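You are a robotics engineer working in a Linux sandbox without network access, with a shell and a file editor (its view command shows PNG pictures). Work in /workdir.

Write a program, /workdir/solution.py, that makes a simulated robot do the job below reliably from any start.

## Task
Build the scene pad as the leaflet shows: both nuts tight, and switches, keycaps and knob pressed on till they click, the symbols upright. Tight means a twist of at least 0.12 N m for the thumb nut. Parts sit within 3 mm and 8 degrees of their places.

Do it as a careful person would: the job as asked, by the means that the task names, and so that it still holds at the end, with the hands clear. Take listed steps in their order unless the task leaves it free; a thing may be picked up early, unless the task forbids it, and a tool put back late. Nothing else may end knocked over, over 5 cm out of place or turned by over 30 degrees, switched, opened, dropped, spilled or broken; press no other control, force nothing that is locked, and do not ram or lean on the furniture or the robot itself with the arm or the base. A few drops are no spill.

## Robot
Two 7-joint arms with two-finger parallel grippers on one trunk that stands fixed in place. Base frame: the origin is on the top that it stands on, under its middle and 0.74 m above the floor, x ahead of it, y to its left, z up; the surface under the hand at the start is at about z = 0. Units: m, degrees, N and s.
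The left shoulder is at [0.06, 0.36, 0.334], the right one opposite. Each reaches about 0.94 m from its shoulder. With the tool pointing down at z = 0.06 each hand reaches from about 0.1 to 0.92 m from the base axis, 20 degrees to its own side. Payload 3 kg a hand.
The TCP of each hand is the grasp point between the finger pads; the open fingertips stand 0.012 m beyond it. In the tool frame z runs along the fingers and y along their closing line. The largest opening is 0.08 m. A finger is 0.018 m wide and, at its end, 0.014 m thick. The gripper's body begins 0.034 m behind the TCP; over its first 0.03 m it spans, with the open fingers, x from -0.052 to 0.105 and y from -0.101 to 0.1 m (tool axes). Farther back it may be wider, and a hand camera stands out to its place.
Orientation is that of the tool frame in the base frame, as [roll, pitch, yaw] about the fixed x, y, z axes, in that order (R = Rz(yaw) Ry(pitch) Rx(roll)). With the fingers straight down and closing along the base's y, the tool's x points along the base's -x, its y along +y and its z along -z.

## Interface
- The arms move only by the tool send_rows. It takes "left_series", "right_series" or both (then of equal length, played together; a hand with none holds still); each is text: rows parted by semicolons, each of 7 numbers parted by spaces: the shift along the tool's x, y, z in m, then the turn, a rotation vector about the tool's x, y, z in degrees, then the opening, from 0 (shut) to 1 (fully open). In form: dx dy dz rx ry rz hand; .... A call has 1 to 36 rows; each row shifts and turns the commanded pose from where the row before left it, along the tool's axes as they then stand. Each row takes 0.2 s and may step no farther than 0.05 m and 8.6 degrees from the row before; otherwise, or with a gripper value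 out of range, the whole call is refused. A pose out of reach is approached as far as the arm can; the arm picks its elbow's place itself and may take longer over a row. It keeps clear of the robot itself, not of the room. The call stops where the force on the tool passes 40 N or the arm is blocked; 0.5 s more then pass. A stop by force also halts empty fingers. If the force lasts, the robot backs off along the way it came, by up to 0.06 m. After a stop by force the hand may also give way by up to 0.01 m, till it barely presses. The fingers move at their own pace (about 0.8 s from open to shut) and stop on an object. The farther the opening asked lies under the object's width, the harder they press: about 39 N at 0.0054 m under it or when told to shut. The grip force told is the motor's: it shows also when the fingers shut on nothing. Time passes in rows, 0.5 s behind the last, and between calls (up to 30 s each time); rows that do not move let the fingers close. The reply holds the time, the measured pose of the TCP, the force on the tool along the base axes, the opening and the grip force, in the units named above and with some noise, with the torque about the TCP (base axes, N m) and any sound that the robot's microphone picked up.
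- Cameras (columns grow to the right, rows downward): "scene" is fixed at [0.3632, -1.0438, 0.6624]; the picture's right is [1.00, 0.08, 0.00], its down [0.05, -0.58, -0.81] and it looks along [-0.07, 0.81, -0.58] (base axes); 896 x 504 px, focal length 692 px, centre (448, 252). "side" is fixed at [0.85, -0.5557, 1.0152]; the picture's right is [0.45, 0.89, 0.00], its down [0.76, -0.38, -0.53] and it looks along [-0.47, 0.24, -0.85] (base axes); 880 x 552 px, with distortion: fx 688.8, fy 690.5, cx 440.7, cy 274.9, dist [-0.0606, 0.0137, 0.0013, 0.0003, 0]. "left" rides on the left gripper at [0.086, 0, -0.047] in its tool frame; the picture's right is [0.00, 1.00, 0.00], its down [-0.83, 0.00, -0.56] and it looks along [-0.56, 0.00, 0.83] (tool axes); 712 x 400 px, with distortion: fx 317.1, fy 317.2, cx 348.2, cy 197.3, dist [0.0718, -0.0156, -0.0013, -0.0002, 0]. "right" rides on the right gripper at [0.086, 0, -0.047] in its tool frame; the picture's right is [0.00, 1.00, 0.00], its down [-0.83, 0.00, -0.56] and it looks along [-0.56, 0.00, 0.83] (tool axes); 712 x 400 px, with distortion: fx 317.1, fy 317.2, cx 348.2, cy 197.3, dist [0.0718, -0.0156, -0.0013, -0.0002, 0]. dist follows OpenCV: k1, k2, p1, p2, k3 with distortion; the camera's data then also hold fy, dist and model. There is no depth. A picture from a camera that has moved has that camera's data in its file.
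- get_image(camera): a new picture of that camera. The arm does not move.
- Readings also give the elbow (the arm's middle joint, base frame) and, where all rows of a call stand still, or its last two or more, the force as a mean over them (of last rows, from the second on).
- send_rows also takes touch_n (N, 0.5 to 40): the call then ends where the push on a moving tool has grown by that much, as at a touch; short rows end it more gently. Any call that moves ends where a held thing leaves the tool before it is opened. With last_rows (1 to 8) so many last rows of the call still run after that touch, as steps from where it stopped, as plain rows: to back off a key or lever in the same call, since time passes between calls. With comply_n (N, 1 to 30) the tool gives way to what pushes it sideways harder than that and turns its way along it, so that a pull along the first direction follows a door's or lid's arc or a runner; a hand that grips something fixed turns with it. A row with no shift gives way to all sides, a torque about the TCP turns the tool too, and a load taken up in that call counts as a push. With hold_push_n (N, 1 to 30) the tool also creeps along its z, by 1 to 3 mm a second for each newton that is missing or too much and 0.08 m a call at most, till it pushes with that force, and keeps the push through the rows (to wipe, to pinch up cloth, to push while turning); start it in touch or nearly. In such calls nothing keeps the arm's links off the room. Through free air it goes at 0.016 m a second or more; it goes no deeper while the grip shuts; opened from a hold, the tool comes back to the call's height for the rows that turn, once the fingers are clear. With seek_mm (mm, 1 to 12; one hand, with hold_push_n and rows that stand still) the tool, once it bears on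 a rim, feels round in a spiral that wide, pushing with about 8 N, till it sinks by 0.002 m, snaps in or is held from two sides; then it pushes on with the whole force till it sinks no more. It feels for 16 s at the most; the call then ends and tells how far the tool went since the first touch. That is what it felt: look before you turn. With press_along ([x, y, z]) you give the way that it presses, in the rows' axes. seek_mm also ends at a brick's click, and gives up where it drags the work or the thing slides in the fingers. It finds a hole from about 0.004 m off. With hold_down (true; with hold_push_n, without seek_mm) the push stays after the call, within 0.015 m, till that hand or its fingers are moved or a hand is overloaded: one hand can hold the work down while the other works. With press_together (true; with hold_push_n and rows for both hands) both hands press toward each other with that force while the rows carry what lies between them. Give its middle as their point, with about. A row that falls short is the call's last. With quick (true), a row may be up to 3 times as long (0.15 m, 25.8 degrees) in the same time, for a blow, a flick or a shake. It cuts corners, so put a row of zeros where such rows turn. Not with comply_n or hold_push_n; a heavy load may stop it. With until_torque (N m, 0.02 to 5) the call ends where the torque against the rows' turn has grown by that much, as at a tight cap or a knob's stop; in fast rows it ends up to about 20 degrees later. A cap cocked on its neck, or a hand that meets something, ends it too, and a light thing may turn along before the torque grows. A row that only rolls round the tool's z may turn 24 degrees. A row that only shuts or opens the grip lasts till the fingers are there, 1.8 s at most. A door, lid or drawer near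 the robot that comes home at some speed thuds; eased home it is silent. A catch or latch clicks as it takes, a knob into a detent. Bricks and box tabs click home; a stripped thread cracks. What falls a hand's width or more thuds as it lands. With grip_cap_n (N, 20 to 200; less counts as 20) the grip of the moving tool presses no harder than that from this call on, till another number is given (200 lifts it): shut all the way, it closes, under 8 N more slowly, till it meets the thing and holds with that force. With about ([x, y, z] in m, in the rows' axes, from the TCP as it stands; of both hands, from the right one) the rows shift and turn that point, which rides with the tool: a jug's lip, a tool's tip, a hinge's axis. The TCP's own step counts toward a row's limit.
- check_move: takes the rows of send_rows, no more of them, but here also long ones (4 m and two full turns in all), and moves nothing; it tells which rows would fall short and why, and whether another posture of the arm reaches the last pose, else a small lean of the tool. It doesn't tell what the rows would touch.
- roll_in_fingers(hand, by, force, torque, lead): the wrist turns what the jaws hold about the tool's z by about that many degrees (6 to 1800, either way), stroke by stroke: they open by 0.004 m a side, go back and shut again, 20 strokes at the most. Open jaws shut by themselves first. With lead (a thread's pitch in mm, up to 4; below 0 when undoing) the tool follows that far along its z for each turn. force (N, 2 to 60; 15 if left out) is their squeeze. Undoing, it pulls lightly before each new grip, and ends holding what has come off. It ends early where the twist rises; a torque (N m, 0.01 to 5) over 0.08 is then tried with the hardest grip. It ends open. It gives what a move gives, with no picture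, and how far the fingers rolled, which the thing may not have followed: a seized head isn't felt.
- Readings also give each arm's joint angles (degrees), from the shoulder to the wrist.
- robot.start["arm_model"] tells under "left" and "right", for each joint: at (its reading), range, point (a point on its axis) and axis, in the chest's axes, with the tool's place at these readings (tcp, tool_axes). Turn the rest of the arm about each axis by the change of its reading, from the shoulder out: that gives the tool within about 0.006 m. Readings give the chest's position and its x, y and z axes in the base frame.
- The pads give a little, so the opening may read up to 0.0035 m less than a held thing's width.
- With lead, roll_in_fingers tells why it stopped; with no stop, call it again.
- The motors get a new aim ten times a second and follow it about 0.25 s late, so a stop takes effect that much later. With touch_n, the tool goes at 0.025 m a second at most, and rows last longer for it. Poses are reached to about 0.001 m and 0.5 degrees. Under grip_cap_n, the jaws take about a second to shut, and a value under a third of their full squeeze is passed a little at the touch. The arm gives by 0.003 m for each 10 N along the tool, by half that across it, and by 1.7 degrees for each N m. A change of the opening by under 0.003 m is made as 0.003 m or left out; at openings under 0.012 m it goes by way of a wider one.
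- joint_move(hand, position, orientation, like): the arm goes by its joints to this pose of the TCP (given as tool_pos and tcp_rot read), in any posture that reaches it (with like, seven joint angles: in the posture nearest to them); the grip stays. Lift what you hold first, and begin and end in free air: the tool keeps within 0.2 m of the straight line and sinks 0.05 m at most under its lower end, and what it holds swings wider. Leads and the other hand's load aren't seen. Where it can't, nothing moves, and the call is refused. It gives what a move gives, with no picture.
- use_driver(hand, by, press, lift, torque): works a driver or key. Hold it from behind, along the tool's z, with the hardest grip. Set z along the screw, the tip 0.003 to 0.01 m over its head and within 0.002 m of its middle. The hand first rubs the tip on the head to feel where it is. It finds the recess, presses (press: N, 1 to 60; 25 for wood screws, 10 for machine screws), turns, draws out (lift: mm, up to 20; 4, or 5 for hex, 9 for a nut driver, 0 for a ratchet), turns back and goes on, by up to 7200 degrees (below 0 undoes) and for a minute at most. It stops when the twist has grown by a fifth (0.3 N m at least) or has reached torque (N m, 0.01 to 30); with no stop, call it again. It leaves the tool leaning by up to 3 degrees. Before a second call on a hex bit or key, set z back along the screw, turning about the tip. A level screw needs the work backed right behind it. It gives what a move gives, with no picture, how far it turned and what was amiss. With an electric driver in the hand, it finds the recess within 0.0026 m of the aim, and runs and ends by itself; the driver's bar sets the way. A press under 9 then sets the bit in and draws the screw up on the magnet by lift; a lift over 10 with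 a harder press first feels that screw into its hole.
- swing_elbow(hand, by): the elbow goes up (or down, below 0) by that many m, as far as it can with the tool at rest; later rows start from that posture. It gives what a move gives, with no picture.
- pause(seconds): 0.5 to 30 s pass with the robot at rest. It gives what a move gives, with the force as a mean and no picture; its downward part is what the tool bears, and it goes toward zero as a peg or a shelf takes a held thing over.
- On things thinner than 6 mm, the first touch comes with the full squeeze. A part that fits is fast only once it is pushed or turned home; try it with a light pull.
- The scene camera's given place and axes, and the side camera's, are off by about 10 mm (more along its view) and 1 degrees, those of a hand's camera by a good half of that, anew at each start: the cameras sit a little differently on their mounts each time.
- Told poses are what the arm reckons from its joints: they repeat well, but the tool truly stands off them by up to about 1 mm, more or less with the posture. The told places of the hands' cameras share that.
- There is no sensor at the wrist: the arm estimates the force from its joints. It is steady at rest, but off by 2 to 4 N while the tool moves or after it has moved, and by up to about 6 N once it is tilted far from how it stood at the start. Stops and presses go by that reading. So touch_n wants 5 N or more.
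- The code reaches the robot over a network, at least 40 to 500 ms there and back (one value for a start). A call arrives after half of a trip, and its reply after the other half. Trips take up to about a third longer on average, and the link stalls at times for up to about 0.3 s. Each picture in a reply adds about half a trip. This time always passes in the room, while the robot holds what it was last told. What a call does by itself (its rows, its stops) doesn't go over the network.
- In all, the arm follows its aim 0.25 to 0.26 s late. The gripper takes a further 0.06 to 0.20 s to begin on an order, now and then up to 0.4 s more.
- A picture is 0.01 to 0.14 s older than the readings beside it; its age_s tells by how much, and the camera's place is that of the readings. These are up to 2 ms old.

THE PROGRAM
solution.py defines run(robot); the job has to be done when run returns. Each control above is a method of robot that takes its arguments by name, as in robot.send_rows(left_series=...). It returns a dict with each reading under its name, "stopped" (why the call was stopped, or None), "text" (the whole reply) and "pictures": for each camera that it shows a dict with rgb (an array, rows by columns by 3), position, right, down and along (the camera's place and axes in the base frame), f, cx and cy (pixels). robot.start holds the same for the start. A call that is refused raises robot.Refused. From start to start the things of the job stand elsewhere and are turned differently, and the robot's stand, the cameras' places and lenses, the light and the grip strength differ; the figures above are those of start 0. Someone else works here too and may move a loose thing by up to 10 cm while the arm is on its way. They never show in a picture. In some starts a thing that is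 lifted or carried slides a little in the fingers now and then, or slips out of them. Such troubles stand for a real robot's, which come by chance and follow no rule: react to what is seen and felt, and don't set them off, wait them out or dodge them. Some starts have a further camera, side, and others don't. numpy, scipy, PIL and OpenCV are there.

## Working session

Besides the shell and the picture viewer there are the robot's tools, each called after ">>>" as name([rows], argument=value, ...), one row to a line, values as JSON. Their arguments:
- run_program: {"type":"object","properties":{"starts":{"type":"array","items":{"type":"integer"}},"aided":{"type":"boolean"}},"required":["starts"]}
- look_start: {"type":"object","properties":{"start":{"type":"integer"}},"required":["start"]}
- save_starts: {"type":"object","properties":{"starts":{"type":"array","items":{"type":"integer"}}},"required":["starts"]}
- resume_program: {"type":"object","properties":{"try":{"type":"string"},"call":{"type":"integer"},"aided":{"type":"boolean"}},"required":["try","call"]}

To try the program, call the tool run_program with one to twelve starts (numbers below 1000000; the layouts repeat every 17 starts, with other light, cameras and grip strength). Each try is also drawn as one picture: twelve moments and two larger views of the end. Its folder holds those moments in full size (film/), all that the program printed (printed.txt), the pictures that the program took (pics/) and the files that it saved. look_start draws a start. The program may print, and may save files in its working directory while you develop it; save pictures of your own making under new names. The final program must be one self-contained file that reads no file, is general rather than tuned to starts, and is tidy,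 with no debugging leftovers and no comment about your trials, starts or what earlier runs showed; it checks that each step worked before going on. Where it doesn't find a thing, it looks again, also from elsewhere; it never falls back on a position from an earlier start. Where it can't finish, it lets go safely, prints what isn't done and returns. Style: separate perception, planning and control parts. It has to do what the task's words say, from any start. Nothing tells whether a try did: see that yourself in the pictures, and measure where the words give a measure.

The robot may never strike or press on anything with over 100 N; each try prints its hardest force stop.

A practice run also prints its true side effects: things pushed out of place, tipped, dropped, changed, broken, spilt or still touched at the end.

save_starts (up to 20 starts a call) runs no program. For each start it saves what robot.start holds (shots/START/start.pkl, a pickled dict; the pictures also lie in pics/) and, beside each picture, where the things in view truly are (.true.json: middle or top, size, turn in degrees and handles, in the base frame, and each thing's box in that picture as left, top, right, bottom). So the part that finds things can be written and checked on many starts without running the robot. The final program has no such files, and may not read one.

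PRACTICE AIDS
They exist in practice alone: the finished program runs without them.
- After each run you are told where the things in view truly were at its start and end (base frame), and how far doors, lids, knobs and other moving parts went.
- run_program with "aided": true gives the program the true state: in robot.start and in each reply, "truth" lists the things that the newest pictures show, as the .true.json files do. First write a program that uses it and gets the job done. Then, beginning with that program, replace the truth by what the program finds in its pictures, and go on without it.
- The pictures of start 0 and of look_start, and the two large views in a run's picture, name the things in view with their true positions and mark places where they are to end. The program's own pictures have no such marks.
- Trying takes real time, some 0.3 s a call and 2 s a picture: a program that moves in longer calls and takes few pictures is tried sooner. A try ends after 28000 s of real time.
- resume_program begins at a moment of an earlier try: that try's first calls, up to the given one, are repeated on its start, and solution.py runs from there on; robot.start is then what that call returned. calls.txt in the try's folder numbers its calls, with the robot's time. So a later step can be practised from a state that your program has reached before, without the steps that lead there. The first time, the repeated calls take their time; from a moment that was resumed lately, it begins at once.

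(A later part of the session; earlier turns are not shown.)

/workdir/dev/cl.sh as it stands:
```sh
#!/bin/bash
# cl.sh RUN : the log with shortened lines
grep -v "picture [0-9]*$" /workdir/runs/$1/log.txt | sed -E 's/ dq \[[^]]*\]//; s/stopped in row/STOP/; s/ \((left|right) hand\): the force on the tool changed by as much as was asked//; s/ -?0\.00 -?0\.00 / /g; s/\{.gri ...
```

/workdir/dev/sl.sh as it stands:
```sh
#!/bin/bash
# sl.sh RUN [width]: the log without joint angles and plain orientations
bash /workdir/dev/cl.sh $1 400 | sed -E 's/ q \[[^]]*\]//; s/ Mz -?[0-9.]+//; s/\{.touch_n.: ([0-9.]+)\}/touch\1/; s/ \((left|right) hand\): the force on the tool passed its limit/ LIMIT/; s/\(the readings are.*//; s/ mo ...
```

>>> run_program(starts=[29,30,31,32,33,34,35,36,37,38])

```text
start 29: the program ran to its end; ended at 1848 s after 751 calls; force stops 0; side effects: none; picture: runs/044_start29/film.png
truly, at the start (base frame, m): scene pad board middle [0.066, 0.212, 0.012], turned -153.0 degrees; switch plate middle [0.286, 0.228, 0.015], turned -88.0 degrees; thumb nut middle [0.259, -0.267, 0.006], turned 157.0 degrees; thumb nut middle [0.204, -0.306, 0.006], turned 109.0 degrees; key switch middle [0.083, -0.083, 0.008], turned 100.0 degrees; key switch middle [0.123, -0.062, 0.008], turned -73.0 degrees; key switch middle [0.065, 0.052, 0.008], turned 24.0 degrees; key switch middle [0.322, -0.198, 0.008], turned -61.0 degrees; key switch middle [0.253, -0.178, 0.008], turned -29.0 degrees; key switch middle [0.038, -0.199, 0.008], turned -11.0 degrees; record keycap middle [0.267, -0.224, 0.005], turned -87.0 degrees; play keycap middle [0.321, -0.041, 0.005], turned 93.0 degrees; pause keycap middle [0.247, -0.36, 0.005], turned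 -7.0 degrees; stop keycap middle [0.267, -0.131, 0.005], turned 14.0 degrees; plus keycap middle [0.361, -0.229, 0.005], turned 42.0 degrees; minus keycap middle [0.313, -0.321, 0.005], turned -115.0 degrees
truly, at the end (base frame, m): scene pad board middle [0.227, -0.001, 0.035], turned -90.0 degrees; switch plate middle [0.286, 0.228, 0.015], turned -88.0 degrees; thumb nut middle [0.259, -0.267, 0.006], turned 157.0 degrees; thumb nut middle [0.204, -0.306, 0.006], turned 109.0 degrees; key switch middle [0.083, -0.083, 0.008], turned 100.0 degrees; key switch middle [0.123, -0.062, 0.008], turned -73.0 degrees; key switch middle [0.065, 0.052, 0.008], turned 24.0 degrees; key switch middle [0.322, -0.198, 0.008], turned -61.0 degrees; key switch middle [0.253, -0.178, 0.008], turned -29.0 degrees; key switch middle [0.038, -0.199, 0.008], turned -11.0 degrees; record keycap middle [0.267, -0.224, 0.005], turned -87.0 degrees; play keycap middle [0.321, -0.041, 0.005], turned 93.0 degrees; pause keycap middle [0.247, -0.36, 0.005], turned -7.0 degrees; stop keycap middle [0.267, -0.131, 0.005], turned 14.0 degrees; plus keycap middle [0.361, -0.229, 0.005], turned 42.0 degrees; minus keycap middle [0.313, -0.321, 0.005], turned -115.0 degrees
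Setback: the board doesn't lie flat.
Setback: no board was found.
Setback: no board was found.
Setback: no board was found.
Setback: no board was found.
Setback: no board was found.
Setback: no board was found.
Giving up: no board was found.
Not done: board, plate, left nut, right nut, record switch, play switch, pause switch, stop switch, plus switch, minus switch, record cap, play cap, pause cap, stop cap, plus cap, minus cap, knob.

start 30: the program ran to its end; ended at 2210 s after 1126 calls; force stops 0; side effects: none; picture: runs/044_start30/film.png
truly, at the start (base frame, m): scene pad board middle [0.11, -0.182, 0.012], turned -2.0 degrees; switch plate middle [0.422, -0.027, 0.015], turned -78.0 degrees; thumb nut middle [0.229, -0.507, 0.006], turned -152.0 degrees; thumb nut middle [0.174, -0.014, 0.006], turned 46.0 degrees; key switch middle [0.185, -0.475, 0.008], turned -19.0 degrees; key switch middle [0.295, -0.446, 0.008], turned -136.0 degrees; key switch middle [0.111, -0.593, 0.008], turned -4.0 degrees; key switch middle [0.319, -0.557, 0.008], turned -91.0 degrees; key switch middle [0.238, -0.378, 0.008], turned 152.0 degrees; key switch middle [0.349, -0.253, 0.008], turned 74.0 degrees; record keycap middle [0.397, -0.329, 0.005], turned -166.0 degrees; play keycap middle [0.232, -0.122, 0.005], turned -113.0 degrees; pause keycap middle [0.208, -0.259, 0.005], turned -162.0 degrees; stop keycap middle [0.435, -0.19, 0.005], turned 55.0 degrees; plus keycap middle [0.345, -0.445, 0.005], turned 11.0 degrees; minus keycap middle [0.413, -0.26, 0.005], turned 78.0 degrees
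truly, at the end (base frame, m): scene pad board middle [0.277, -0.248, 0.024], turned -92.0 degrees; switch plate middle [0.277, -0.248, 0.018], turned -92.0 degrees; thumb nut middle [0.286, -0.317, 0.026], turned 68.0 degrees; thumb nut middle [0.291, -0.178, 0.026], turned 114.0 degrees; key switch middle [0.261, -0.205, 0.023], turned -2.0 degrees; key switch middle [0.294, -0.254, 0.023], turned -92.0 degrees; key switch middle [0.259, -0.253, 0.023], turned 178.0 degrees; key switch middle [0.26, -0.229, 0.023], turned -2.0 degrees; key switch middle [0.295, -0.23, 0.023], turned 178.0 degrees; key switch middle [0.296, -0.206, 0.023], turned -2.0 degrees; record keycap middle [0.296, -0.206, 0.032], turned 178.0 degrees; play keycap middle [0.295, -0.23, 0.032], turned -92.0 degrees; pause keycap middle [0.294, -0.254, 0.032], turned -92.0 degrees; stop keycap middle [0.261, -0.205, 0.032], turned -2.0 degrees; plus keycap middle [0.26, -0.229, 0.032], turned -92.0 degrees; minus keycap middle [0.259, -0.253, 0.032], turned 88.0 degrees
Setback: the board isn't where it was.
Setback: the play slipped out of the fingers.
Setback: the knob slipped out of the fingers.
The scene pad is built.

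start 31: the program ran to its end; ended at 1118 s after 473 calls; force stops 1, the hardest at 41 N; side effects: pad switch1 is still touched; picture: runs/044_start31/film.png
truly, at the start (base frame, m): scene pad board middle [0.184, 0.051, 0.022], turned -121.0 degrees; switch plate middle [0.31, 0.058, 0.015], turned -85.0 degrees; thumb nut middle [0.391, 0.002, 0.006], turned -133.0 degrees; key switch middle [0.351, -0.07, 0.008], turned -151.0 degrees; key switch middle [0.346, -0.329, 0.008], turned 44.0 degrees; key switch middle [0.178, -0.077, 0.008], turned -30.0 degrees; key switch middle [0.357, -0.381, 0.008], turned -143.0 degrees; record keycap middle [0.364, -0.134, 0.005], turned -80.0 degrees; play keycap middle [0.432, -0.392, 0.005], turned 91.0 degrees; pause keycap middle [0.345, -0.244, 0.005], turned -57.0 degrees; stop keycap middle [0.114, -0.255, 0.005], turned 84.0 degrees; plus keycap middle [0.354, -0.468, 0.005], turned 92.0 degrees; minus keycap middle [0.108, -0.168, 0.005], turned -69.0 degrees; volume knob middle [0.261, -0.461, 0.008], turned -26.0 degrees; leaflet middle [0.562, -0.169, 0.133], turned -92.0 degrees
truly, at the end (base frame, m): scene pad board middle [0.275, -0.148, 0.024], turned -90.0 degrees; switch plate middle [0.275, -0.148, 0.018], turned -90.0 degrees; thumb nut middle [0.286, -0.218, 0.026], turned -141.0 degrees; thumb nut middle [0.287, -0.078, 0.026], turned 177.0 degrees; key switch middle [0.293, -0.106, 0.023], turned 180.0 degrees; key switch middle [0.205, 0.208, 0.739], turned -47.0 degrees; key switch middle [0.292, -0.154, 0.023], turned -1.0 degrees; key switch middle [0.292, -0.13, 0.023], turned 0.0 degrees; key switch middle [0.075, -0.211, 0.008], turned -1.0 degrees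; record keycap middle [0.364, -0.134, 0.005], turned -80.0 degrees; play keycap middle [0.432, -0.392, 0.005], turned 91.0 degrees; pause keycap middle [0.345, -0.244, 0.005], turned -57.0 degrees; stop keycap middle [0.114, -0.255, 0.005], turned 84.0 degrees; plus keycap middle [0.354, -0.468, 0.005], turned 92.0 degrees; minus keycap middle [0.108, -0.168, 0.005], turned -69.0 degrees; volume knob middle [0.261, -0.461, 0.008], turned -26.0 degrees
Setback: the switch isn't where it was.
Setback: the switch doesn't sit well in the fingers.
Setback: the switch slipped out of the fingers.
Setback: the left hand was stopped while lining up.
Setback: the switch doesn't sit well in the fingers.
Setback: the spot isn't bare table.
Setback: the spot isn't bare table.
Setback: the spot isn't bare table.
Giving up: the spot isn't bare table.
Setback: the spot isn't bare table.
Setback: the spot isn't bare table.
Setback: the spot isn't bare table.
Not done: pause switch, stop switch, plus switch, minus switch, record cap, play cap, pause cap, stop cap, plus cap, minus cap, knob.

start 32: the program ran to its end; ended at 1929 s after 1028 calls; force stops 2, the hardest at 40 N; side effects: pad key5 is still touched; picture: runs/044_start32/film.png
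truly, at the start (base frame, m): scene pad board middle [0.316, 0.431, 0.017], turned -166.0 degrees; switch plate middle [0.458, 0.341, 0.015], turned -166.0 degrees; thumb nut middle [0.06, 0.235, 0.006], turned 98.0 degrees; thumb nut middle [0.129, 0.151, 0.006], turned -57.0 degrees; key switch middle [0.082, 0.1, 0.008], turned -129.0 degrees; key switch middle [0.264, -0.118, 0.008], turned -96.0 degrees; key switch middle [0.18, 0.025, 0.008], turned -58.0 degrees; key switch middle [0.425, 0.193, 0.008], turned 131.0 degrees; key switch middle [0.224, 0.244, 0.008], turned 162.0 degrees; record keycap middle [0.146, -0.037, 0.005], turned 165.0 degrees; play keycap middle [0.02, 0.111, 0.005], turned 145.0 degrees; pause keycap middle [0.393, 0.125, 0.005], turned 86.0 degrees; stop keycap middle [0.231, 0.318, 0.005], turned -21.0 degrees; plus keycap middle [0.128, 0.081, 0.005], turned -15.0 degrees; minus keycap middle [0.097, 0.007, 0.005], turned -151.0 degrees; volume knob middle [0.156, 0.21, 0.008], turned -91.0 degrees
truly, at the end (base frame, m): scene pad board middle [0.3, 0.193, 0.024], turned -135.0 degrees; switch plate middle [0.299, 0.193, 0.018], turned -135.0 degrees; thumb nut middle [0.258, 0.135, 0.026], turned 108.0 degrees; thumb nut middle [0.357, 0.233, 0.026], turned -90.0 degrees; key switch middle [0.307, 0.177, 0.023], turned 45.0 degrees; key switch middle [0.3, 0.218, 0.023], turned -135.0 degrees; key switch middle [0.324, 0.194, 0.023], turned -45.0 degrees; key switch middle [0.283, 0.202, 0.023], turned -135.0 degrees; key switch middle [0.341, 0.211, 0.023], turned 45.0 degrees; record keycap middle [0.341, 0.211, 0.032], turned 45.0 degrees; play keycap middle [0.324, 0.194, 0.032], turned -134.0 degrees; pause keycap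 middle [0.307, 0.177, 0.032], turned 46.0 degrees; stop keycap middle [0.317, 0.235, 0.032], turned -135.0 degrees; plus keycap middle [0.3, 0.218, 0.032], turned -45.0 degrees; minus keycap middle [0.195, -0.214, 0.733], turned 45.0 degrees; volume knob middle [0.156, 0.21, 0.008], turned -91.0 degrees
Setback: the switch isn't where it was.
Setback: the play slipped out of the fingers.
Setback: the spot isn't bare table.
Setback: the spot isn't bare table.
Setback: the spot isn't bare table.
Setback: the spot isn't bare table.
Setback: the spot isn't bare table.
Setback: the spot isn't bare table.
Setback: the spot isn't bare table.
Giving up: the spot isn't bare table.
Setback: the spot isn't bare table.
Setback: the spot isn't bare table.
Setback: the spot isn't bare table.
Not done: minus cap, knob.

start 33: the program ran to its end; ended at 2169 s after 1145 calls; force stops 0; side effects: none; picture: runs/044_start33/film.png
truly, at the start (base frame, m): scene pad board middle [0.35, -0.05, 0.012], turned -91.0 degrees; switch plate middle [0.23, -0.019, 0.015], turned -109.0 degrees; thumb nut middle [0.096, -0.162, 0.006], turned 121.0 degrees; thumb nut middle [0.094, -0.215, 0.006], turned -49.0 degrees; key switch middle [0.352, -0.352, 0.008], turned 42.0 degrees; key switch middle [0.23, -0.383, 0.008], turned -173.0 degrees; key switch middle [0.268, -0.504, 0.008], turned -152.0 degrees; key switch middle [0.151, -0.22, 0.008], turned -169.0 degrees; key switch middle [0.346, -0.264, 0.008], turned 170.0 degrees; key switch middle [0.185, -0.226, 0.008], turned -85.0 degrees; record keycap middle [0.144, -0.265, 0.005], turned -50.0 degrees; play keycap middle [0.368, -0.471, 0.005], turned 19.0 degrees; pause keycap middle [0.443, -0.259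, 0.005], turned 15.0 degrees; stop keycap middle [0.203, -0.349, 0.005], turned 10.0 degrees; plus keycap middle [0.217, -0.571, 0.005], turned 12.0 degrees; minus keycap middle [0.448, -0.163, 0.005], turned 128.0 degrees
truly, at the end (base frame, m): scene pad board middle [0.275, -0.247, 0.024], turned -91.0 degrees; switch plate middle [0.275, -0.247, 0.018], turned -91.0 degrees; thumb nut middle [0.287, -0.317, 0.026], turned 132.0 degrees; thumb nut middle [0.289, -0.177, 0.026], turned -66.0 degrees; key switch middle [0.293, -0.23, 0.023], turned -1.0 degrees; key switch middle [0.293, -0.254, 0.023], turned 179.0 degrees; key switch middle [0.258, -0.253, 0.023], turned -91.0 degrees; key switch middle [0.258, -0.229, 0.023], turned 89.0 degrees; key switch middle [0.294, -0.206, 0.023], turned 89.0 degrees; key switch middle [0.259, -0.205, 0.023], turned -1.0 degrees; record keycap middle [0.294, -0.206, 0.032], turned -91.0 degrees; play keycap middle [0.293, -0.23, 0.032], turned -91.0 degrees; pause keycap middle [0.293, -0.254, 0.032], turned -91.0 degrees; stop keycap middle [0.259, -0.205, 0.032], turned 180.0 degrees; plus keycap middle [0.258, -0.229, 0.032], turned -1.0 degrees; minus keycap middle [0.258, -0.253, 0.032], turned 89.0 degrees
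The scene pad is built.

start 34: the program ran to its end; ended at 2211 s after 1105 calls; force stops 0; side effects: none; picture: runs/044_start34/film.png
truly, at the start (base frame, m): scene pad board middle [0.399, -0.084, 0.012], turned -39.0 degrees; switch plate middle [0.204, 0.007, 0.015], turned -23.0 degrees; thumb nut middle [0.428, -0.256, 0.006], turned 136.0 degrees; thumb nut middle [0.505, -0.188, 0.006], turned 92.0 degrees; key switch middle [0.317, -0.329, 0.008], turned -54.0 degrees; key switch middle [0.395, -0.42, 0.008], turned 49.0 degrees; key switch middle [0.464, -0.313, 0.008], turned 138.0 degrees; key switch middle [0.433, -0.211, 0.008], turned -68.0 degrees; key switch middle [0.258, -0.416, 0.008], turned 111.0 degrees; key switch middle [0.223, -0.282, 0.008], turned 42.0 degrees; record keycap middle [0.217, -0.465, 0.005], turned -7.0 degrees; play keycap middle [0.55, -0.365, 0.005], turned 21.0 degrees; pause keycap middle [0.492, -0.407, 0.005], turned -6.0 degrees; stop keycap middle [0.399, -0.285, 0.005], turned 77.0 degrees; plus keycap middle [0.347, -0.402, 0.005], turned 143.0 degrees; minus keycap middle [0.555, -0.211, 0.005], turned 10.0 degrees
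truly, at the end (base frame, m): scene pad board middle [0.301, -0.194, 0.024], turned -46.0 degrees; switch plate middle [0.3, -0.195, 0.018], turned -46.0 degrees; thumb nut middle [0.26, -0.135, 0.026], turned 75.0 degrees; thumb nut middle [0.358, -0.235, 0.026], turned 133.0 degrees; key switch middle [0.3, -0.169, 0.023], turned -46.0 degrees; key switch middle [0.275, -0.194, 0.023], turned -136.0 degrees; key switch middle [0.292, -0.211, 0.023], turned 134.0 degrees; key switch middle [0.259, -0.177, 0.023], turned -136.0 degrees; key switch middle [0.317, -0.187, 0.023], turned -46.0 degrees; key switch middle [0.284, -0.152, 0.023], turned -46.0 degrees; record keycap middle [0.284, -0.152, 0.032], turned 134.0 degrees; play keycap middle [0.3, -0.169, 0.032], turned -46.0 degrees; pause keycap middle [0.317, -0.187, 0.032], turned 134.0 degrees; stop keycap middle [0.259, -0.177, 0.032], turned 44.0 degrees; plus keycap middle [0.275, -0.194, 0.032], turned -46.0 degrees; minus keycap middle [0.292, -0.211, 0.032], turned -46.0 degrees
Setback: the pad wasn't where it had been.
The scene pad is built.

start 35: the program ran to its end; ended at 3328 s after 1764 calls; force stops 1, the hardest at 40 N; side effects: none; picture: runs/044_start35/film.png
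truly, at the start (base frame, m): scene pad board middle [0.281, 0.378, 0.012], turned 52.0 degrees; switch plate middle [0.5, 0.301, 0.015], turned -134.0 degrees; thumb nut middle [0.325, 0.075, 0.006], turned -156.0 degrees; thumb nut middle [0.174, 0.118, 0.006], turned 171.0 degrees; key switch middle [0.375, 0.085, 0.008], turned 2.0 degrees; key switch middle [0.269, -0.013, 0.008], turned 82.0 degrees; key switch middle [0.112, 0.059, 0.008], turned -19.0 degrees; key switch middle [0.374, -0.107, 0.008], turned -153.0 degrees; key switch middle [0.213, -0.16, 0.008], turned -15.0 degrees; key switch middle [0.201, 0.23, 0.008], turned -178.0 degrees; record keycap middle [0.385, 0.286, 0.005], turned -98.0 degrees; play keycap middle [0.172, -0.02, 0.005], turned -25.0 degrees; pause keycap middle [0.144, -0.055, 0.005], turned -37.0 degrees; stop keycap middle [0.209, -0.055, 0.005], turned 101.0 degrees; plus keycap middle [0.398, 0.187, 0.005], turned 166.0 degrees; minus keycap middle [0.198, 0.303, 0.005], turned -107.0 degrees
truly, at the end (base frame, m): scene pad board middle [0.298, 0.192, 0.024], turned -136.0 degrees; switch plate middle [0.298, 0.192, 0.018], turned -136.0 degrees; thumb nut middle [0.357, 0.231, 0.026], turned -106.0 degrees; thumb nut middle [0.256, 0.135, 0.026], turned 178.0 degrees; key switch middle [0.306, 0.175, 0.023], turned 134.0 degrees; key switch middle [0.323, 0.192, 0.023], turned 134.0 degrees; key switch middle [0.299, 0.217, 0.023], turned 134.0 degrees; key switch middle [0.374, -0.107, 0.008], turned -153.0 degrees; key switch middle [0.34, 0.208, 0.023], turned -136.0 degrees; record keycap middle [0.385, 0.286, 0.005], turned -98.0 degrees; play keycap middle [0.172, -0.02, 0.005], turned -25.0 degrees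; pause keycap middle [0.144, -0.055, 0.005], turned -37.0 degrees; stop keycap middle [0.209, -0.055, 0.005], turned 101.0 degrees; plus keycap middle [0.398, 0.187, 0.005], turned 166.0 degrees; minus keycap middle [0.198, 0.303, 0.005], turned -107.0 degrees; volume knob middle [0.063, 0.052, 0.008], turned -125.0 degrees
Setback: the free spot is taken.
Trying another way, as the fingers met something at the board.
Setback: the board couldn't be taken.
Setback: the switch slipped out of the fingers.
Setback: the left arm was stopped on its way.
Setback: the fingers missed the switch.
Setback: the switch isn't where it was.
Setback: no switch was found.
Setback: no switch was found.
Setback: no switch was found.
Setback: no switch was found.
Giving up: no switch was found.
Not done: minus switch, record cap, play cap, pause cap, stop cap, plus cap, minus cap, knob.

start 36: the program ran to its end; ended at 1342 s after 688 calls; force stops 0; side effects: pad key0 is still touched; picture: runs/044_start36/film.png
truly, at the start (base frame, m): scene pad board middle [0.162, 0.097, 0.012], turned 126.0 degrees; switch plate middle [0.396, 0.053, 0.015], turned -97.0 degrees; thumb nut middle [0.361, -0.128, 0.006], turned 57.0 degrees; thumb nut middle [0.152, -0.181, 0.006], turned 160.0 degrees; key switch middle [0.055, -0.121, 0.008], turned 6.0 degrees; key switch middle [0.21, -0.261, 0.008], turned -79.0 degrees; key switch middle [0.423, -0.143, 0.008], turned -106.0 degrees; key switch middle [0.195, -0.162, 0.008], turned -18.0 degrees; key switch middle [0.266, -0.37, 0.008], turned -110.0 degrees; key switch middle [0.204, -0.198, 0.008], turned -80.0 degrees; record keycap middle [0.153, -0.262, 0.005], turned 172.0 degrees; play keycap middle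 [0.324, -0.429, 0.005], turned 5.0 degrees; pause keycap middle [0.101, -0.117, 0.005], turned -40.0 degrees; stop keycap middle [0.409, -0.196, 0.005], turned -161.0 degrees; plus keycap middle [0.225, -0.484, 0.005], turned -136.0 degrees; minus keycap middle [0.333, -0.319, 0.005], turned 127.0 degrees
truly, at the end (base frame, m): scene pad board middle [0.275, -0.149, 0.024], turned -91.0 degrees; switch plate middle [0.275, -0.149, 0.018], turned -91.0 degrees; thumb nut middle [0.288, -0.08, 0.026], turned 35.0 degrees; thumb nut middle [0.286, -0.219, 0.026], turned -97.0 degrees; key switch middle [0.293, -0.107, 0.023], turned 179.0 degrees; key switch middle [0.292, -0.155, 0.023], turned -1.0 degrees; key switch middle [0.257, -0.155, 0.023], turned 179.0 degrees; key switch middle [0.258, -0.107, 0.023], turned -91.0 degrees; key switch middle [0.292, -0.131, 0.023], turned -1.0 degrees; key switch middle [0.257, -0.131, 0.023], turned -1.0 degrees; record keycap middle [0.197, 0.214, 0.737], turned -142.0 degrees; play keycap middle [0.324, -0.429, 0.005], turned 5.0 degrees; pause keycap middle [0.101, -0.117, 0.005], turned -40.0 degrees; stop keycap middle [0.409, -0.196, 0.005], turned -161.0 degrees; plus keycap middle [0.225, -0.484, 0.005], turned -136.0 degrees; minus keycap middle [0.333, -0.319, 0.005], turned 127.0 degrees
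Setback: the board slipped out of the fingers.
Setback: the nut slipped out of the fingers.
Setback: the spot isn't bare table.
Setback: the spot isn't bare table.
Setback: the spot isn't bare table.
Setback: the spot isn't bare table.
Setback: the spot isn't bare table.
Setback: the spot isn't bare table.
Setback: the spot isn't bare table.
Giving up: the spot isn't bare table.
Setback: the spot isn't bare table.
Setback: the spot isn't bare table.
Setback: the spot isn't bare table.
Not done: record cap, play cap, pause cap, stop cap, plus cap, minus cap, knob.

start 37: the program ran to its end; ended at 1557 s after 869 calls; force stops 0; side effects: none; picture: runs/044_start37/film.png
truly, at the start (base frame, m): scene pad board middle [0.197, 0.06, 0.012], turned -17.0 degrees; switch plate middle [0.345, 0.14, 0.015], turned -101.0 degrees; thumb nut middle [0.247, -0.239, 0.006], turned 48.0 degrees; thumb nut middle [0.075, -0.045, 0.006], turned -155.0 degrees; key switch middle [0.317, -0.126, 0.008], turned 77.0 degrees; key switch middle [0.312, -0.197, 0.008], turned -67.0 degrees; key switch middle [0.404, -0.082, 0.008], turned 78.0 degrees; key switch middle [0.113, -0.141, 0.008], turned -113.0 degrees; key switch middle [0.047, -0.145, 0.008], turned 69.0 degrees; play keycap middle [0.307, -0.019, 0.005], turned 54.0 degrees; pause keycap middle [0.092, -0.19, 0.005], turned 51.0 degrees; stop keycap middle [0.358, -0.013, 0.005], turned -138.0 degrees; plus keycap middle [0.373, -0.213, 0.005], turned 123.0 degrees; minus keycap middle [0.33, -0.33, 0.005], turned 24.0 degrees; volume knob middle [0.073, -0.094, 0.008], turned 84.0 degrees; leaflet middle [0.558, -0.137, 0.133], turned -88.0 degrees
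truly, at the end (base frame, m): scene pad board middle [0.222, -0.113, 0.024], turned -96.0 degrees; switch plate middle [0.221, -0.113, 0.018], turned -96.0 degrees; thumb nut middle [0.241, -0.044, 0.026], turned 60.0 degrees; thumb nut middle [0.226, -0.183, 0.026], turned -179.0 degrees; key switch middle [0.205, -0.093, 0.023], turned -96.0 degrees; key switch middle [0.238, -0.121, 0.023], turned -6.0 degrees; key switch middle [0.203, -0.117, 0.023], turned 174.0 degrees; key switch middle [0.24, -0.097, 0.023], turned 84.0 degrees; record keycap middle [0.243, -0.073, 0.032], turned 174.0 degrees; play keycap middle [0.24, -0.097, 0.032], turned -96.0 degrees; pause keycap middle [0.238, -0.121, 0.032], turned 84.0 degrees; stop keycap middle [0.208, -0.069, 0.032], turned 175.0 degrees; plus keycap middle [0.206, -0.093, 0.032], turned 174.0 degrees; minus keycap middle [0.203, -0.117, 0.032], turned 84.0 degrees; volume knob middle [0.218, -0.151, 0.035], turned -130.0 degrees
Setback: the board isn't where it was.
The scene pad is built.

start 38: the program ran to its end; ended at 2051 s after 1187 calls; force stops 1, the hardest at 40 N; side effects: none; picture: runs/044_start38/film.png
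truly, at the start (base frame, m): scene pad board middle [0.292, 0.008, 0.022], turned -99.0 degrees; switch plate middle [0.382, -0.007, 0.015], turned -99.0 degrees; thumb nut middle [0.193, -0.426, 0.006], turned -6.0 degrees; thumb nut middle [0.431, -0.505, 0.006], turned 161.0 degrees; key switch middle [0.347, -0.313, 0.008], turned 127.0 degrees; key switch middle [0.32, -0.452, 0.008], turned 169.0 degrees; key switch middle [0.366, -0.275, 0.008], turned -6.0 degrees; key switch middle [0.292, -0.412, 0.008], turned 111.0 degrees; key switch middle [0.427, -0.449, 0.008], turned -61.0 degrees; key switch middle [0.122, -0.575, 0.008], turned -152.0 degrees; record keycap middle [0.239, -0.386, 0.005], turned -61.0 degrees; play keycap middle [0.377, -0.475, 0.005], turned -75.0 degrees; pause keycap middle [0.395, -0.167, 0.005], turned -96.0 degrees; stop keycap middle [0.369, -0.382, 0.005], turned -124.0 degrees; plus keycap middle [0.157, -0.202, 0.005], turned -101.0 degrees; minus keycap middle [0.293, -0.53, 0.005], turned 35.0 degrees
truly, at the end (base frame, m): scene pad board middle [0.276, -0.247, 0.024], turned -91.0 degrees; switch plate middle [0.276, -0.247, 0.018], turned -92.0 degrees; thumb nut middle [0.289, -0.176, 0.026], turned 66.0 degrees; thumb nut middle [0.286, -0.316, 0.026], turned -155.0 degrees; key switch middle [0.26, -0.204, 0.023], turned 88.0 degrees; key switch middle [0.294, -0.229, 0.023], turned 179.0 degrees; key switch middle [0.293, -0.253, 0.023], turned -1.0 degrees; key switch middle [0.295, -0.205, 0.023], turned -92.0 degrees; key switch middle [0.259, -0.228, 0.023], turned -1.0 degrees; key switch middle [0.258, -0.252, 0.023], turned -1.0 degrees; record keycap middle [0.295, -0.205, 0.032], turned -2.0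 degrees; play keycap middle [0.294, -0.229, 0.032], turned -92.0 degrees; pause keycap middle [0.293, -0.253, 0.032], turned -92.0 degrees; stop keycap middle [0.26, -0.204, 0.032], turned 88.0 degrees; plus keycap middle [0.259, -0.228, 0.032], turned -91.0 degrees; minus keycap middle [0.258, -0.252, 0.032], turned 89.0 degrees
The scene pad is built.
```

```bash
cd /workdir; ls runs | tail -10; bash dev/sl.sh 044_start29 200 | grep -v "genexpr\|fit recognise" | awk '/> insert/{f=1} f' | head -50
```

```text
044_start29
044_start30
044_start31
044_start32
044_start33
044_start34
044_start35
044_start36
044_start37
044_start38
> insert (board [-0.00 0.00 14.00 | 0.00]) 
 #94 161.8 l 9 rows [223.1 -38.0 95.5] [-179.5 0.3 -0.4] F [0.4 -1.2 -1.0] gap 10.7 
 #95 163.5 l 5 rows [143.1 -37.7 95.5] [-179.6 0.1 -0.7] F [-0.1 0.4 -0.5] gap 10.7 
 fit track_pad base_edges [25] [223.83 -0.20 0.51 | 0.00 -0.05 -90.05] 1.00/185 moved [1.81 -1.72 0.99 | 0.00 -0.05 0.01]
 #97 165.6 l 5 rows [222.8 -39.0 96.1] [-179.7 -0.5 -0.3] F [-0.6 -1.2 0.6] gap 10.7 
 #98 166.9 l 3 rows [222.7 -39.2 66.1] [-179.7 -0.5 -0.4] F [0.3 -0.3 0.7] gap 10.7 
 #99 168.4 l 4 rows [222.8 -38.7 54.0] [-179.7 -0.5 -0.4] F [0.4 -0.5 1.4] gap 10.7 
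 fit track_pad base_edges [25 26] [223.79 -0.23 0.38 | -0.08 0.06 -90.07] 0.96/200 moved [0.03 -0.04 -0.14 | -0.08 0.06 -0.02]
 #101 170.5 l 5 rows [223.9 -38.6 52.7] [-179.3 -0.6 -0.9] F [-0.7 -0.3 1.3] gap 10.7 
 #102 172.2 l 5 rows [223.8 -38.3 52.6] [-179.3 -0.6 -0.9] F [-0.2 -0.6 1.1] gap 10.7 
 #103 173.9 l 5 rows [223.5 -38.0 53.3] [-179.3 -0.6 -0.4] F [-0.7 -0.8 0.8] gap 10.7 
 #104 175.6 l 5 rows [223.1 -38.8 52.0] [-179.6 -0.3 -0.9] F [-0.9 0.1 0.9] gap 10.7 
 #105 177.5 l 5 rows [223.2 -38.6 52.4] [-179.6 -0.3 -0.8] F [-0.3 0.4 0.5] gap 10.7 
 #106 179.2 l 5 rows [224.2 -38.1 53.0] [-179.1 -0.4 -0.3] F [0.2 -0.3 0.2] gap 10.7 
 #107 183.1 l 22 rows touch5 [223.9 -38.1 38.0] [-178.8 -0.4 -0.3] F [-0.3 -0.1 2.4] gap 11.0 STOP 16
 #108 184.9 l 10 rows touch5 [223.9 -38.5 35.7] [-178.4 -0.3 -0.4] F [-0.7 0.2 2.5] gap 11.0 STOP 6
 #109 186.2 l 8 rows touch5 [223.5 -38.5 36.1] [-178.9 -0.7 -0.5] F [-0.2 -0.2 2.2] gap 11.0 STOP 3
< touch True 0.0s
 fit track_pad base_edges [27] [223.79 -0.26 0.38 | -89.83] 1.00/3 moved [0.03 | 0.24]
 fit track_pad base_edges [27] [223.79 -0.26 0.38 | -89.83] 1.00/3 moved [0.04 | 0.24]
 ENTERED board left 27 over 7.62 table 0.10 seat-held in tool [1.24 0.19 7.36] pad z 0.38
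> fasten (board 0) 
 #111 188.2 l 3 rows [223.5 -38.5 35.5] [-178.8 -0.7 -0.6] F [-0.4 0.0 5.1] gap 11.0 
 #112 189.6 l 3 rows [223.6 -38.5 35.5] [-178.9 -0.7 -0.6] F [-1.2 -1.9 6.0] gap 11.0 
 #113 190.9 l 3 rows [223.7 -38.6 35.3] [-178.8 -0.6 -0.5] F [-1.0 1.1 9.2] gap 11.0 
 #114 192.0 l 2 rows [223.7 -38.6 35.4] [-178.8 -0.7 -0.5] F [-0.4 -0.2 4.4] gap 11.0 
< press None 0.0s
 #115 193.1 l 1 rows grip [224.0 -40.0 35.9] [-179.4 -0.7 -0.5] F [-0.7 -3.6 4.1] gap 23.5 
! SETBACK in fasten the board doesn't lie flat
> recover () 
 #116 194.9 l 5 rows [223.1 -38.8 83.9] [-179.3 -0.6 -0.5] F [-0.3 -0.5 0.0] gap 24.0 
> mount (board) 
> find (board) 
< next_to_search [0.226 0.112 0. ] 0.0s
< outlook (left [ 42.262 -22.672 1.513 161.126 0.88 41.543 -137.) 0.1s
 #117 196.9 l joint [319.4 112.1 217.8] [179.9 -0.2 -0.1] F [1.6 -1.4 1.3] gap 24.0 
< next_to_search [ 0.065 -0.007 0. ] 0.0s
< outlook (left [ 75.155 -18.644 -0.266 157.542 -0.13 41.102 -105.) 0.2s
 #119 199.4 l joint [158.9 -6.8 217.6] [-179.9 -0.2 0.1] F [-0.3 0.3 0.8] gap 24.0 
< next_to_search [0.306 0.152 0. ] 0.0s
< outlook (left [ 29.932 -15.259 1.614 154.294 0.648 40.962 -149.) 0.1s
 #121 202.2 l joint [399.6 152.2 217.6] [179.9 0.1 0.1] F [-0.4 -0.7 1.3] gap 24.0 
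< next_to_search [ 0.425 -0.089 0. ] 0.0s
< outlook (left [ 49.457 -1.12 2.598 138.53 0.075 42.588 7. ]) 0.2s
 #123 207.5 l joint [358.4 -22.7 217.8] [-180.0 0.0 135.0] F [0.8 0.5 0.2] gap 24.0 
< next_to_search [0.266 0.232 0. ] 0.0s
< outlook (left [ 41.46 -23.636 -5.505 155.818 -6.27 76.818 -5. ]) 0.1s
 #125 209.9 l joint [283.8 215.1 235.7] [180.0 -29.1 135.0] F [0.8 -0.8 1.9] gap 24.0 
< next_to_search [-0.015 -0.006 0. ] 0.0s
< outlook None 1.1s
```

```bash
cd /workdir; bash dev/sl.sh 044_start36 220 | grep -v "genexpr\|fit recognise" | awk '/> mount \(record cap/{f=1} f' | head -70
```

```text
> mount (record cap) 
> find (record) 
> examine (record [157.01 -258.66 0.00 | 0.00]) 
< outlook (left [ 74.663 30.853 3.972 117.857 22.578 25.495 -77. ]) 0.1s
 #610 1174.0 l 4 rows [257.6 -155.2 85.0] [-180.0 0.1 88.9] F [1.0 -0.3 0.2] gap 0.0 
 #611 1176.4 l joint [174.0 -242.1 81.8] [-179.9 13.7 45.1] F [0.7 -1.0 -0.6] gap 0.0 
 discover record 115 [152.69 -263.86 -0.32 | 0.01 0.00 81.48] 0.99/72 from [155.91 -261.22 0.00 | 0.00]
< examine [152.69 -263.86 -0.32 | 0.01 0.00 81.48] 0.3s
< find [152.69 -263.86 -0.32 | 0.01 0.00 81.48] 0.3s
< to_seat () 0.0s
< aside (Plan(88 l [-1.56 0.00 16.00 | 180.00 33.00 -0.00]) Plan(96 l [0.94 -0.00 16.00 | 180.00 33.00 -0.00])) 0.2s
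< out_of_corner (Plan(88 l [-1.56 0.00 16.00 | 180.00 33.00 -0.00]) Plan(96 l [0.94 -0.00 16.00 | 180.00 33.00 -0.00])) 0.5s
> take (record [152.69 -263.86 -0.32 | 0.01 0.00 81.48] Plan(88 l [-1.56 0.00 16.00 | 180.00 33.00 -0.00])) 
 #613 1178.3 l 3 rows [178.1 -238.0 103.8] [-179.9 13.6 45.1] F [1.9 0.2 -1.9] gap 0.0 
 #614 1180.9 l joint [163.8 -193.0 128.7] [179.7 33.0 81.2] F [2.1 -1.5 -1.1] gap 0.0 
 #615 1182.1 l 1 rows grip [163.6 -193.0 128.5] [179.7 33.0 81.2] F [1.7 -1.8 -1.3] gap 30.0 
 fit locate symbol_edges record [116] [153.86 -263.13 0.37 | 0.01 0.00 80.92] 1.00/16 moved [0.35 -0.07 0.06 | -0.00]
 #617 check every row is in reach
 #618 1183.9 l 5 rows [157.8 -231.7 67.4] [180.0 32.9 81.0] F [1.3 -0.1 0.5] gap 30.0 
 fit locate symbol_edges record [117] [154.02 -263.61 0.62 | -0.01 0.00 82.12] 1.00/16 moved [0.20 -0.06 -0.01 | -0.00]
 #620 1185.5 l 4 rows [154.1 -255.7 34.3] [-180.0 32.8 81.8] F [1.3 0.7 -0.2] gap 30.0 
 #621 1187.0 l 5 rows [154.1 -256.2 32.8] [179.8 33.3 82.2] F [1.5 0.2 -1.2] gap 30.0 
 #622 1190.6 l 15 rows touch5 [152.5 -264.6 20.2] [179.8 33.2 82.2] F [2.6 -0.8 -1.2] gap 30.0 
< touch False 0.0s
 #623 1192.5 l 9 rows touch5 [152.3 -264.8 15.1] [179.9 33.2 82.3] F [2.7 -0.1 0.1] gap 30.0 STOP 7
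 #624 1193.7 l 4 rows touch5 [152.3 -264.7 15.1] [179.9 33.2 82.3] F [2.3 -0.5 -0.2] gap 30.0 STOP 3
< touch True 0.0s
 #625 1194.7 l 2 rows [152.3 -264.9 16.1] [179.8 33.2 82.3] F [2.7 -1.0 -2.4] gap 30.0 
 #626 1195.6 l 1 rows grip [152.3 -264.9 16.0] [179.8 33.2 82.3] F [2.7 -1.0 -2.4] gap 16.7 
 #627 1197.2 l 5 rows [154.0 -260.1 28.0] [179.8 33.2 82.3] F [1.4 -1.4 -1.4] gap 16.7 
 #628 1199.6 l 9 rows [162.0 -195.4 128.2] [179.8 33.2 82.3] F [1.5 -0.9 -1.5] gap 16.7 
> set_down ([373.94 -131.45 0.00 | 88.95]) 
 #630 1202.8 l 12 rows [373.9 -58.2 132.7] [179.2 35.1 88.8] F [0.6 -0.6 -0.1] gap 16.7 
 #632 1205.0 l 7 rows [372.5 -131.7 52.1] [179.2 35.1 88.8] F [1.5 0.2 -1.5] gap 16.7 
 #633 1210.8 l 26 rows touch5 [373.1 -131.6 21.4] [179.2 35.1 88.8] F [2.4 -1.1 0.2] gap 16.7 
< touch False 0.0s
! SETBACK in set_down the spot isn't bare table
> recover () 
> put_aside () 
 #634 1213.4 l 10 rows [372.0 -53.6 130.6] [179.2 35.1 88.9] F [2.7 -0.9 -0.5] gap 16.7 
< aside (Plan(24 l [-0.36 0.47 27.25 | 179.09 35.27 -0.13]) Plan(31 l [-0.36 0.47 27.25 | 179.09 35.27 -0.13])) 0.1s
> set_down ([375.04 -71.46 0.00 | 88.95]) 
 #635 1214.9 l 4 rows [374.4 1.5 131.0] [179.2 35.1 88.8] F [1.2 -1.2 -0.5] gap 16.7 
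 #637 1217.0 l 7 rows [374.2 -72.2 51.3] [178.8 35.4 88.5] F [2.5 0.4 -2.7] gap 16.7 
 #638 1222.8 l 26 rows touch5 [374.7 -70.5 23.0] [178.9 35.4 88.6] F [2.9 -1.3 -1.1] gap 16.7 
< touch False 0.0s
! SETBACK in set_down the spot isn't bare table
> recover () 
> put_aside () 
 #639 1225.3 l 10 rows [374.0 6.4 130.9] [178.9 35.5 88.6] F [2.7 -0.4 -1.5] gap 16.7 
< aside (Plan(32 l [-0.61 0.37 27.32 | 179.09 35.29 -0.14]) Plan(36 l [-0.61 0.37 27.32 | 179.09 35.29 -0.14]) Plan(39 l [-0.61 0.37 27.32 | 179.09 35.29 -0.14]) ..4) 0.1s
> set_down ([333.78 -30.70 0.00 | -1.05]) 
 #640 1227.7 l joint [432.7 -18.1 84.7] [175.9 9.4 52.1] F [2.5 -0.2 -1.9] gap 16.7 
 #641 1229.9 l joint [377.2 -110.1 142.3] [-179.4 18.4 9.7] F [2.1 -1.2 -0.4] gap 16.7 
 #642 1231.5 l joint [406.5 -29.8 131.3] [179.2 35.2 -1.1] F [2.5 -0.4 -0.4] gap 16.7 
 #644 1233.7 l 7 rows [332.1 -29.8 52.3] [179.1 35.1 -1.1] F [2.0 0.0 0.7] gap 16.7 
 #645 1239.7 l 27 rows touch5 [333.4 -30.6 22.4] [179.2 35.2 -1.1] F [2.1 -1.1 -0.1] gap 16.7 
< touch False 0.0s
! SETBACK in set_down the spot isn't bare table
> recover () 
> put_aside () 
 #646 1242.2 l 10 rows [410.7 -30.0 131.7] [179.2 35.2 -1.1] F [1.9 -0.5 -0.6] gap 16.7 
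< aside (Plan(32 l [-0.61 0.37 27.32 | 179.09 35.29 -0.14])) 0.1s
> set_down ([373.94 -131.45 0.00 | 88.95]) 
 #647 1245.5 l 13 rows [372.2 -58.3 131.3] [179.4 35.2 88.7] F [3.1 -0.8 -0.8] gap 16.7 
 #648 1249.1 l joint [373.1 -58.1 131.3] [179.2 35.4 88.9] F [2.8 -0.8 -1.5] gap 16.7 
 #650 1251.4 l 7 rows [372.7 -132.1 51.4] [179.1 35.4 88.9] F [2.1 -0.1 -1.4] gap 16.7 
 #651 1257.2 l 26 rows touch5 [373.1 -130.8 24.0] [179.2 35.4 88.9] F [2.6 -0.1 0.2] gap 16.7 
 #652 1258.1 l 2 rows [373.2 -130.8 24.1] [179.1 35.4 88.9] F [2.6 -0.2 0.3] gap 16.7 
 #653 1259.3 l 3 rows touch5 [373.2 -130.8 23.0] [179.2 35.4 88.9] F [2.7 -1.9 -1.0] gap 16.7 
```

```bash
cd /workdir; bash dev/sl.sh 044_start36 220 | awk '/#626 /{f=1} f' | head -44 | cut -c1-190; cat dev/v.py
```

```text
 #626 1195.6 l 1 rows grip [152.3 -264.9 16.0] [179.8 33.2 82.3] F [2.7 -1.0 -2.4] gap 16.7 
 #627 1197.2 l 5 rows [154.0 -260.1 28.0] [179.8 33.2 82.3] F [1.4 -1.4 -1.4] gap 16.7 
 #628 1199.6 l 9 rows [162.0 -195.4 128.2] [179.8 33.2 82.3] F [1.5 -0.9 -1.5] gap 16.7 
 fit recognise symbol_edges record [118] [162.92 -194.44 112.25 | 0.03 0.04 81.97] 0.00/16 moved [-0.15 -0.01 0.11 | 0.00 -0.01 -0.00]
 fit recognise symbol_edges record [118] [162.93 -194.29 116.14 | 0.03 0.04 81.97] 0.00/16 moved [0.00 | -0.00]
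 fit recognise symbol_edges record [118] [162.93 -194.29 115.14 | 0.03 0.04 81.97] 0.00/16 moved [-0.00 | -0.00]
 fit recognise symbol_edges record [118] [163.16 -194.31 113.03 | 0.20 0.39 81.97] 0.50/16 moved [0.01 -0.23 -1.11 | 0.16 0.35 0.00]
 fit recognise symbol_edges record [118] [163.14 -194.32 113.01 | 0.18 0.22 81.97] 0.50/16 moved [0.00 -0.21 -0.13 | 0.15 0.18 0.00]
 fit recognise symbol_edges record [118] [162.95 -194.30 113.00 | 0.18 -0.07 81.97] 0.44/16 moved [-0.01 -0.02 0.86 | 0.15 -0.11 -0.00]
 fit recognise symbol_edges record [118] [162.93 -194.29 111.14 | 0.03 0.04 81.97] 0.00/16 moved [-0.00 | -0.00]
 fit recognise symbol_edges record [118] [162.93 -194.29 110.14 | 0.03 0.04 81.97] 0.00/16 moved [-0.00 | -0.00]
 fit recognise symbol_edges record [118] [162.93 -194.29 109.14 | 0.03 0.04 81.97] 0.00/16 moved [0.00 | -0.00]
 fit recognise symbol_edges record [118] [162.93 -194.29 108.14 | 0.03 0.04 81.97] 0.00/16 moved [-0.00 | -0.00]
 fit recognise symbol_edges record [118] [162.93 -194.29 107.14 | 0.03 0.04 81.97] 0.00/16 moved [-0.00 | -0.00]
 fit recognise symbol_edges record [118] [162.93 -194.29 106.14 | 0.03 0.04 81.97] 0.00/16 moved [0.00 | -0.00]
 fit recognise symbol_edges record [118] [162.93 -194.29 105.14 | 0.03 0.04 81.97] 0.00/16 moved [0.00 | -0.00]
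 fit recognise symbol_edges record [118] [162.93 -194.29 104.14 | 0.03 0.04 81.97] 0.00/16 moved [-0.00 | -0.00]
 fit recognise symbol_edges record [118] [162.93 -194.29 103.14 | 0.03 0.04 81.97] 0.00/16 moved [-0.00 | -0.00]
 fit recognise symbol_edges record [118] [163.07 -194.28 101.12 | 0.67 -2.00 81.97] 0.88/16 moved [0.03 -0.13 -1.02 | 0.64 -2.04 -0.00]
 fit recognise symbol_edges record [118] [163.01 -194.29 101.11 | 0.61 -2.06 81.96] 0.81/16 moved [0.01 -0.08 -0.03 | 0.58 -2.11 -0.01]
 fit recognise symbol_edges record [118] [162.98 -194.31 101.09 | 0.57 -2.10 81.96] 0.88/16 moved [-0.01 -0.05 0.95 | 0.54 -2.14 -0.01]
 fit recognise symbol_edges record [118] [162.92 -194.29 99.30 | 0.36 -0.27 81.97] 0.31/16 moved [-0.00 0.01 0.16 | 0.32 -0.31 -0.00]
> set_down ([373.94 -131.45 0.00 | 88.95]) 
 #630 1202.8 l 12 rows [373.9 -58.2 132.7] [179.2 35.1 88.8] F [0.6 -0.6 -0.1] gap 16.7 
 fit recognise symbol_edges record [119] [375.09 -57.62 105.26 | 0.14 -0.13 88.96] 0.38/16 moved [0.23 0.10 -0.07 | 0.00 -0.01 0.00]
 fit recognise symbol_edges record [119] [375.18 -57.85 109.33 | 0.13 -0.13 88.96] 0.00/16 moved [-0.00 | 0.00]
 fit recognise symbol_edges record [119] [375.18 -57.85 108.33 | 0.13 -0.13 88.96] 0.00/16 moved [0.00 | 0.00]
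 fit recognise symbol_edges record [119] [375.18 -57.85 107.33 | 0.13 -0.13 88.96] 0.00/16 moved [0.00 | 0.00]
 fit recognise symbol_edges record [119] [375.19 -57.82 105.18 | 0.10 -0.26 88.96] 0.31/16 moved [0.03 -0.01 -1.15 | -0.03 -0.14 0.00]
 fit recognise symbol_edges record [119] [375.14 -57.84 105.10 | 0.09 0.38 88.96] 0.31/16 moved [0.01 0.05 -0.22 | -0.04 0.51 0.00]
 fit recognise symbol_edges record [119] [375.19 -57.86 105.05 | 0.12 0.80 88.96] 0.31/16 moved [-0.01 -0.00 0.73 | -0.01 0.93 0.00]
 fit recognise symbol_edges record [119] [375.19 -57.83 102.43 | 0.27 -0.79 88.96] 0.38/16 moved [0.02 -0.01 -0.90 | 0.14 -0.66 0.00]
 fit recognise symbol_edges record [119] [375.19 -57.85 102.39 | 0.15 -0.64 88.96] 0.31/16 moved [0.00 -0.01 0.06 | 0.01 -0.52 -0.00]
 fit recognise symbol_edges record [119] [375.19 -57.87 102.34 | 0.14 -0.46 88.96] 0.31/16 moved [-0.02 -0.01 1.01 | 0.01 -0.34 -0.00]
 fit recognise symbol_edges record [119] [375.18 -57.85 100.33 | 0.13 -0.13 88.96] 0.00/16 moved [0.00 | 0.00]
 fit recognise symbol_edges record [119] [375.18 -57.85 99.33 | 0.13 -0.13 88.96] 0.00/16 moved [-0.00 | 0.00]
 fit recognise symbol_edges record [119] [375.18 -57.85 98.33 | 0.13 -0.13 88.96] 0.00/16 moved [0.00 | 0.00]
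 fit recognise symbol_edges record [119] [375.18 -57.85 97.33 | 0.13 -0.13 88.96] 0.00/16 moved [0.00 | 0.00]
 fit recognise symbol_edges record [119] [375.18 -57.85 96.33 | 0.13 -0.13 88.96] 0.00/16 moved [0.00 | 0.00]
 fit recognise symbol_edges record [119] [375.18 -57.85 95.33 | 0.13 -0.13 88.96] 0.00/16 moved [0.00 | 0.00]
 fit recognise symbol_edges record [119] [375.18 -57.85 94.33 | 0.13 -0.13 88.96] 0.00/16 moved [0.00 | 0.00]
 fit recognise symbol_edges record [119] [375.18 -57.85 93.33 | 0.13 -0.13 88.96] 0.00/16 moved [0.00 | 0.00]
 fit recognise symbol_edges record [119] [375.14 -57.80 91.31 | -0.28 0.29 88.95] 0.06/16 moved [0.04 0.04 -1.01 | -0.41 0.41 -0.00]
 #632 1205.0 l 7 rows [372.5 -131.7 52.1] [179.2 35.1 88.8] F [1.5 0.2 -1.5] gap 16.7 
exec(open('/workdir/dev/lib.py').read())
V=load(sys.argv[1]); ims=[]
for n in map(int,sys.argv[2:]):
    im=V[n].rgb.astype(np.uint8).copy(); cv2.putText(im,str(n),(5,20),0,0.7,(255,255,0),2); ims.append(im)
    T=V[n].info.get('truth')
contact_sheet(ims,'/workdir/tmp/v.png',2)
```

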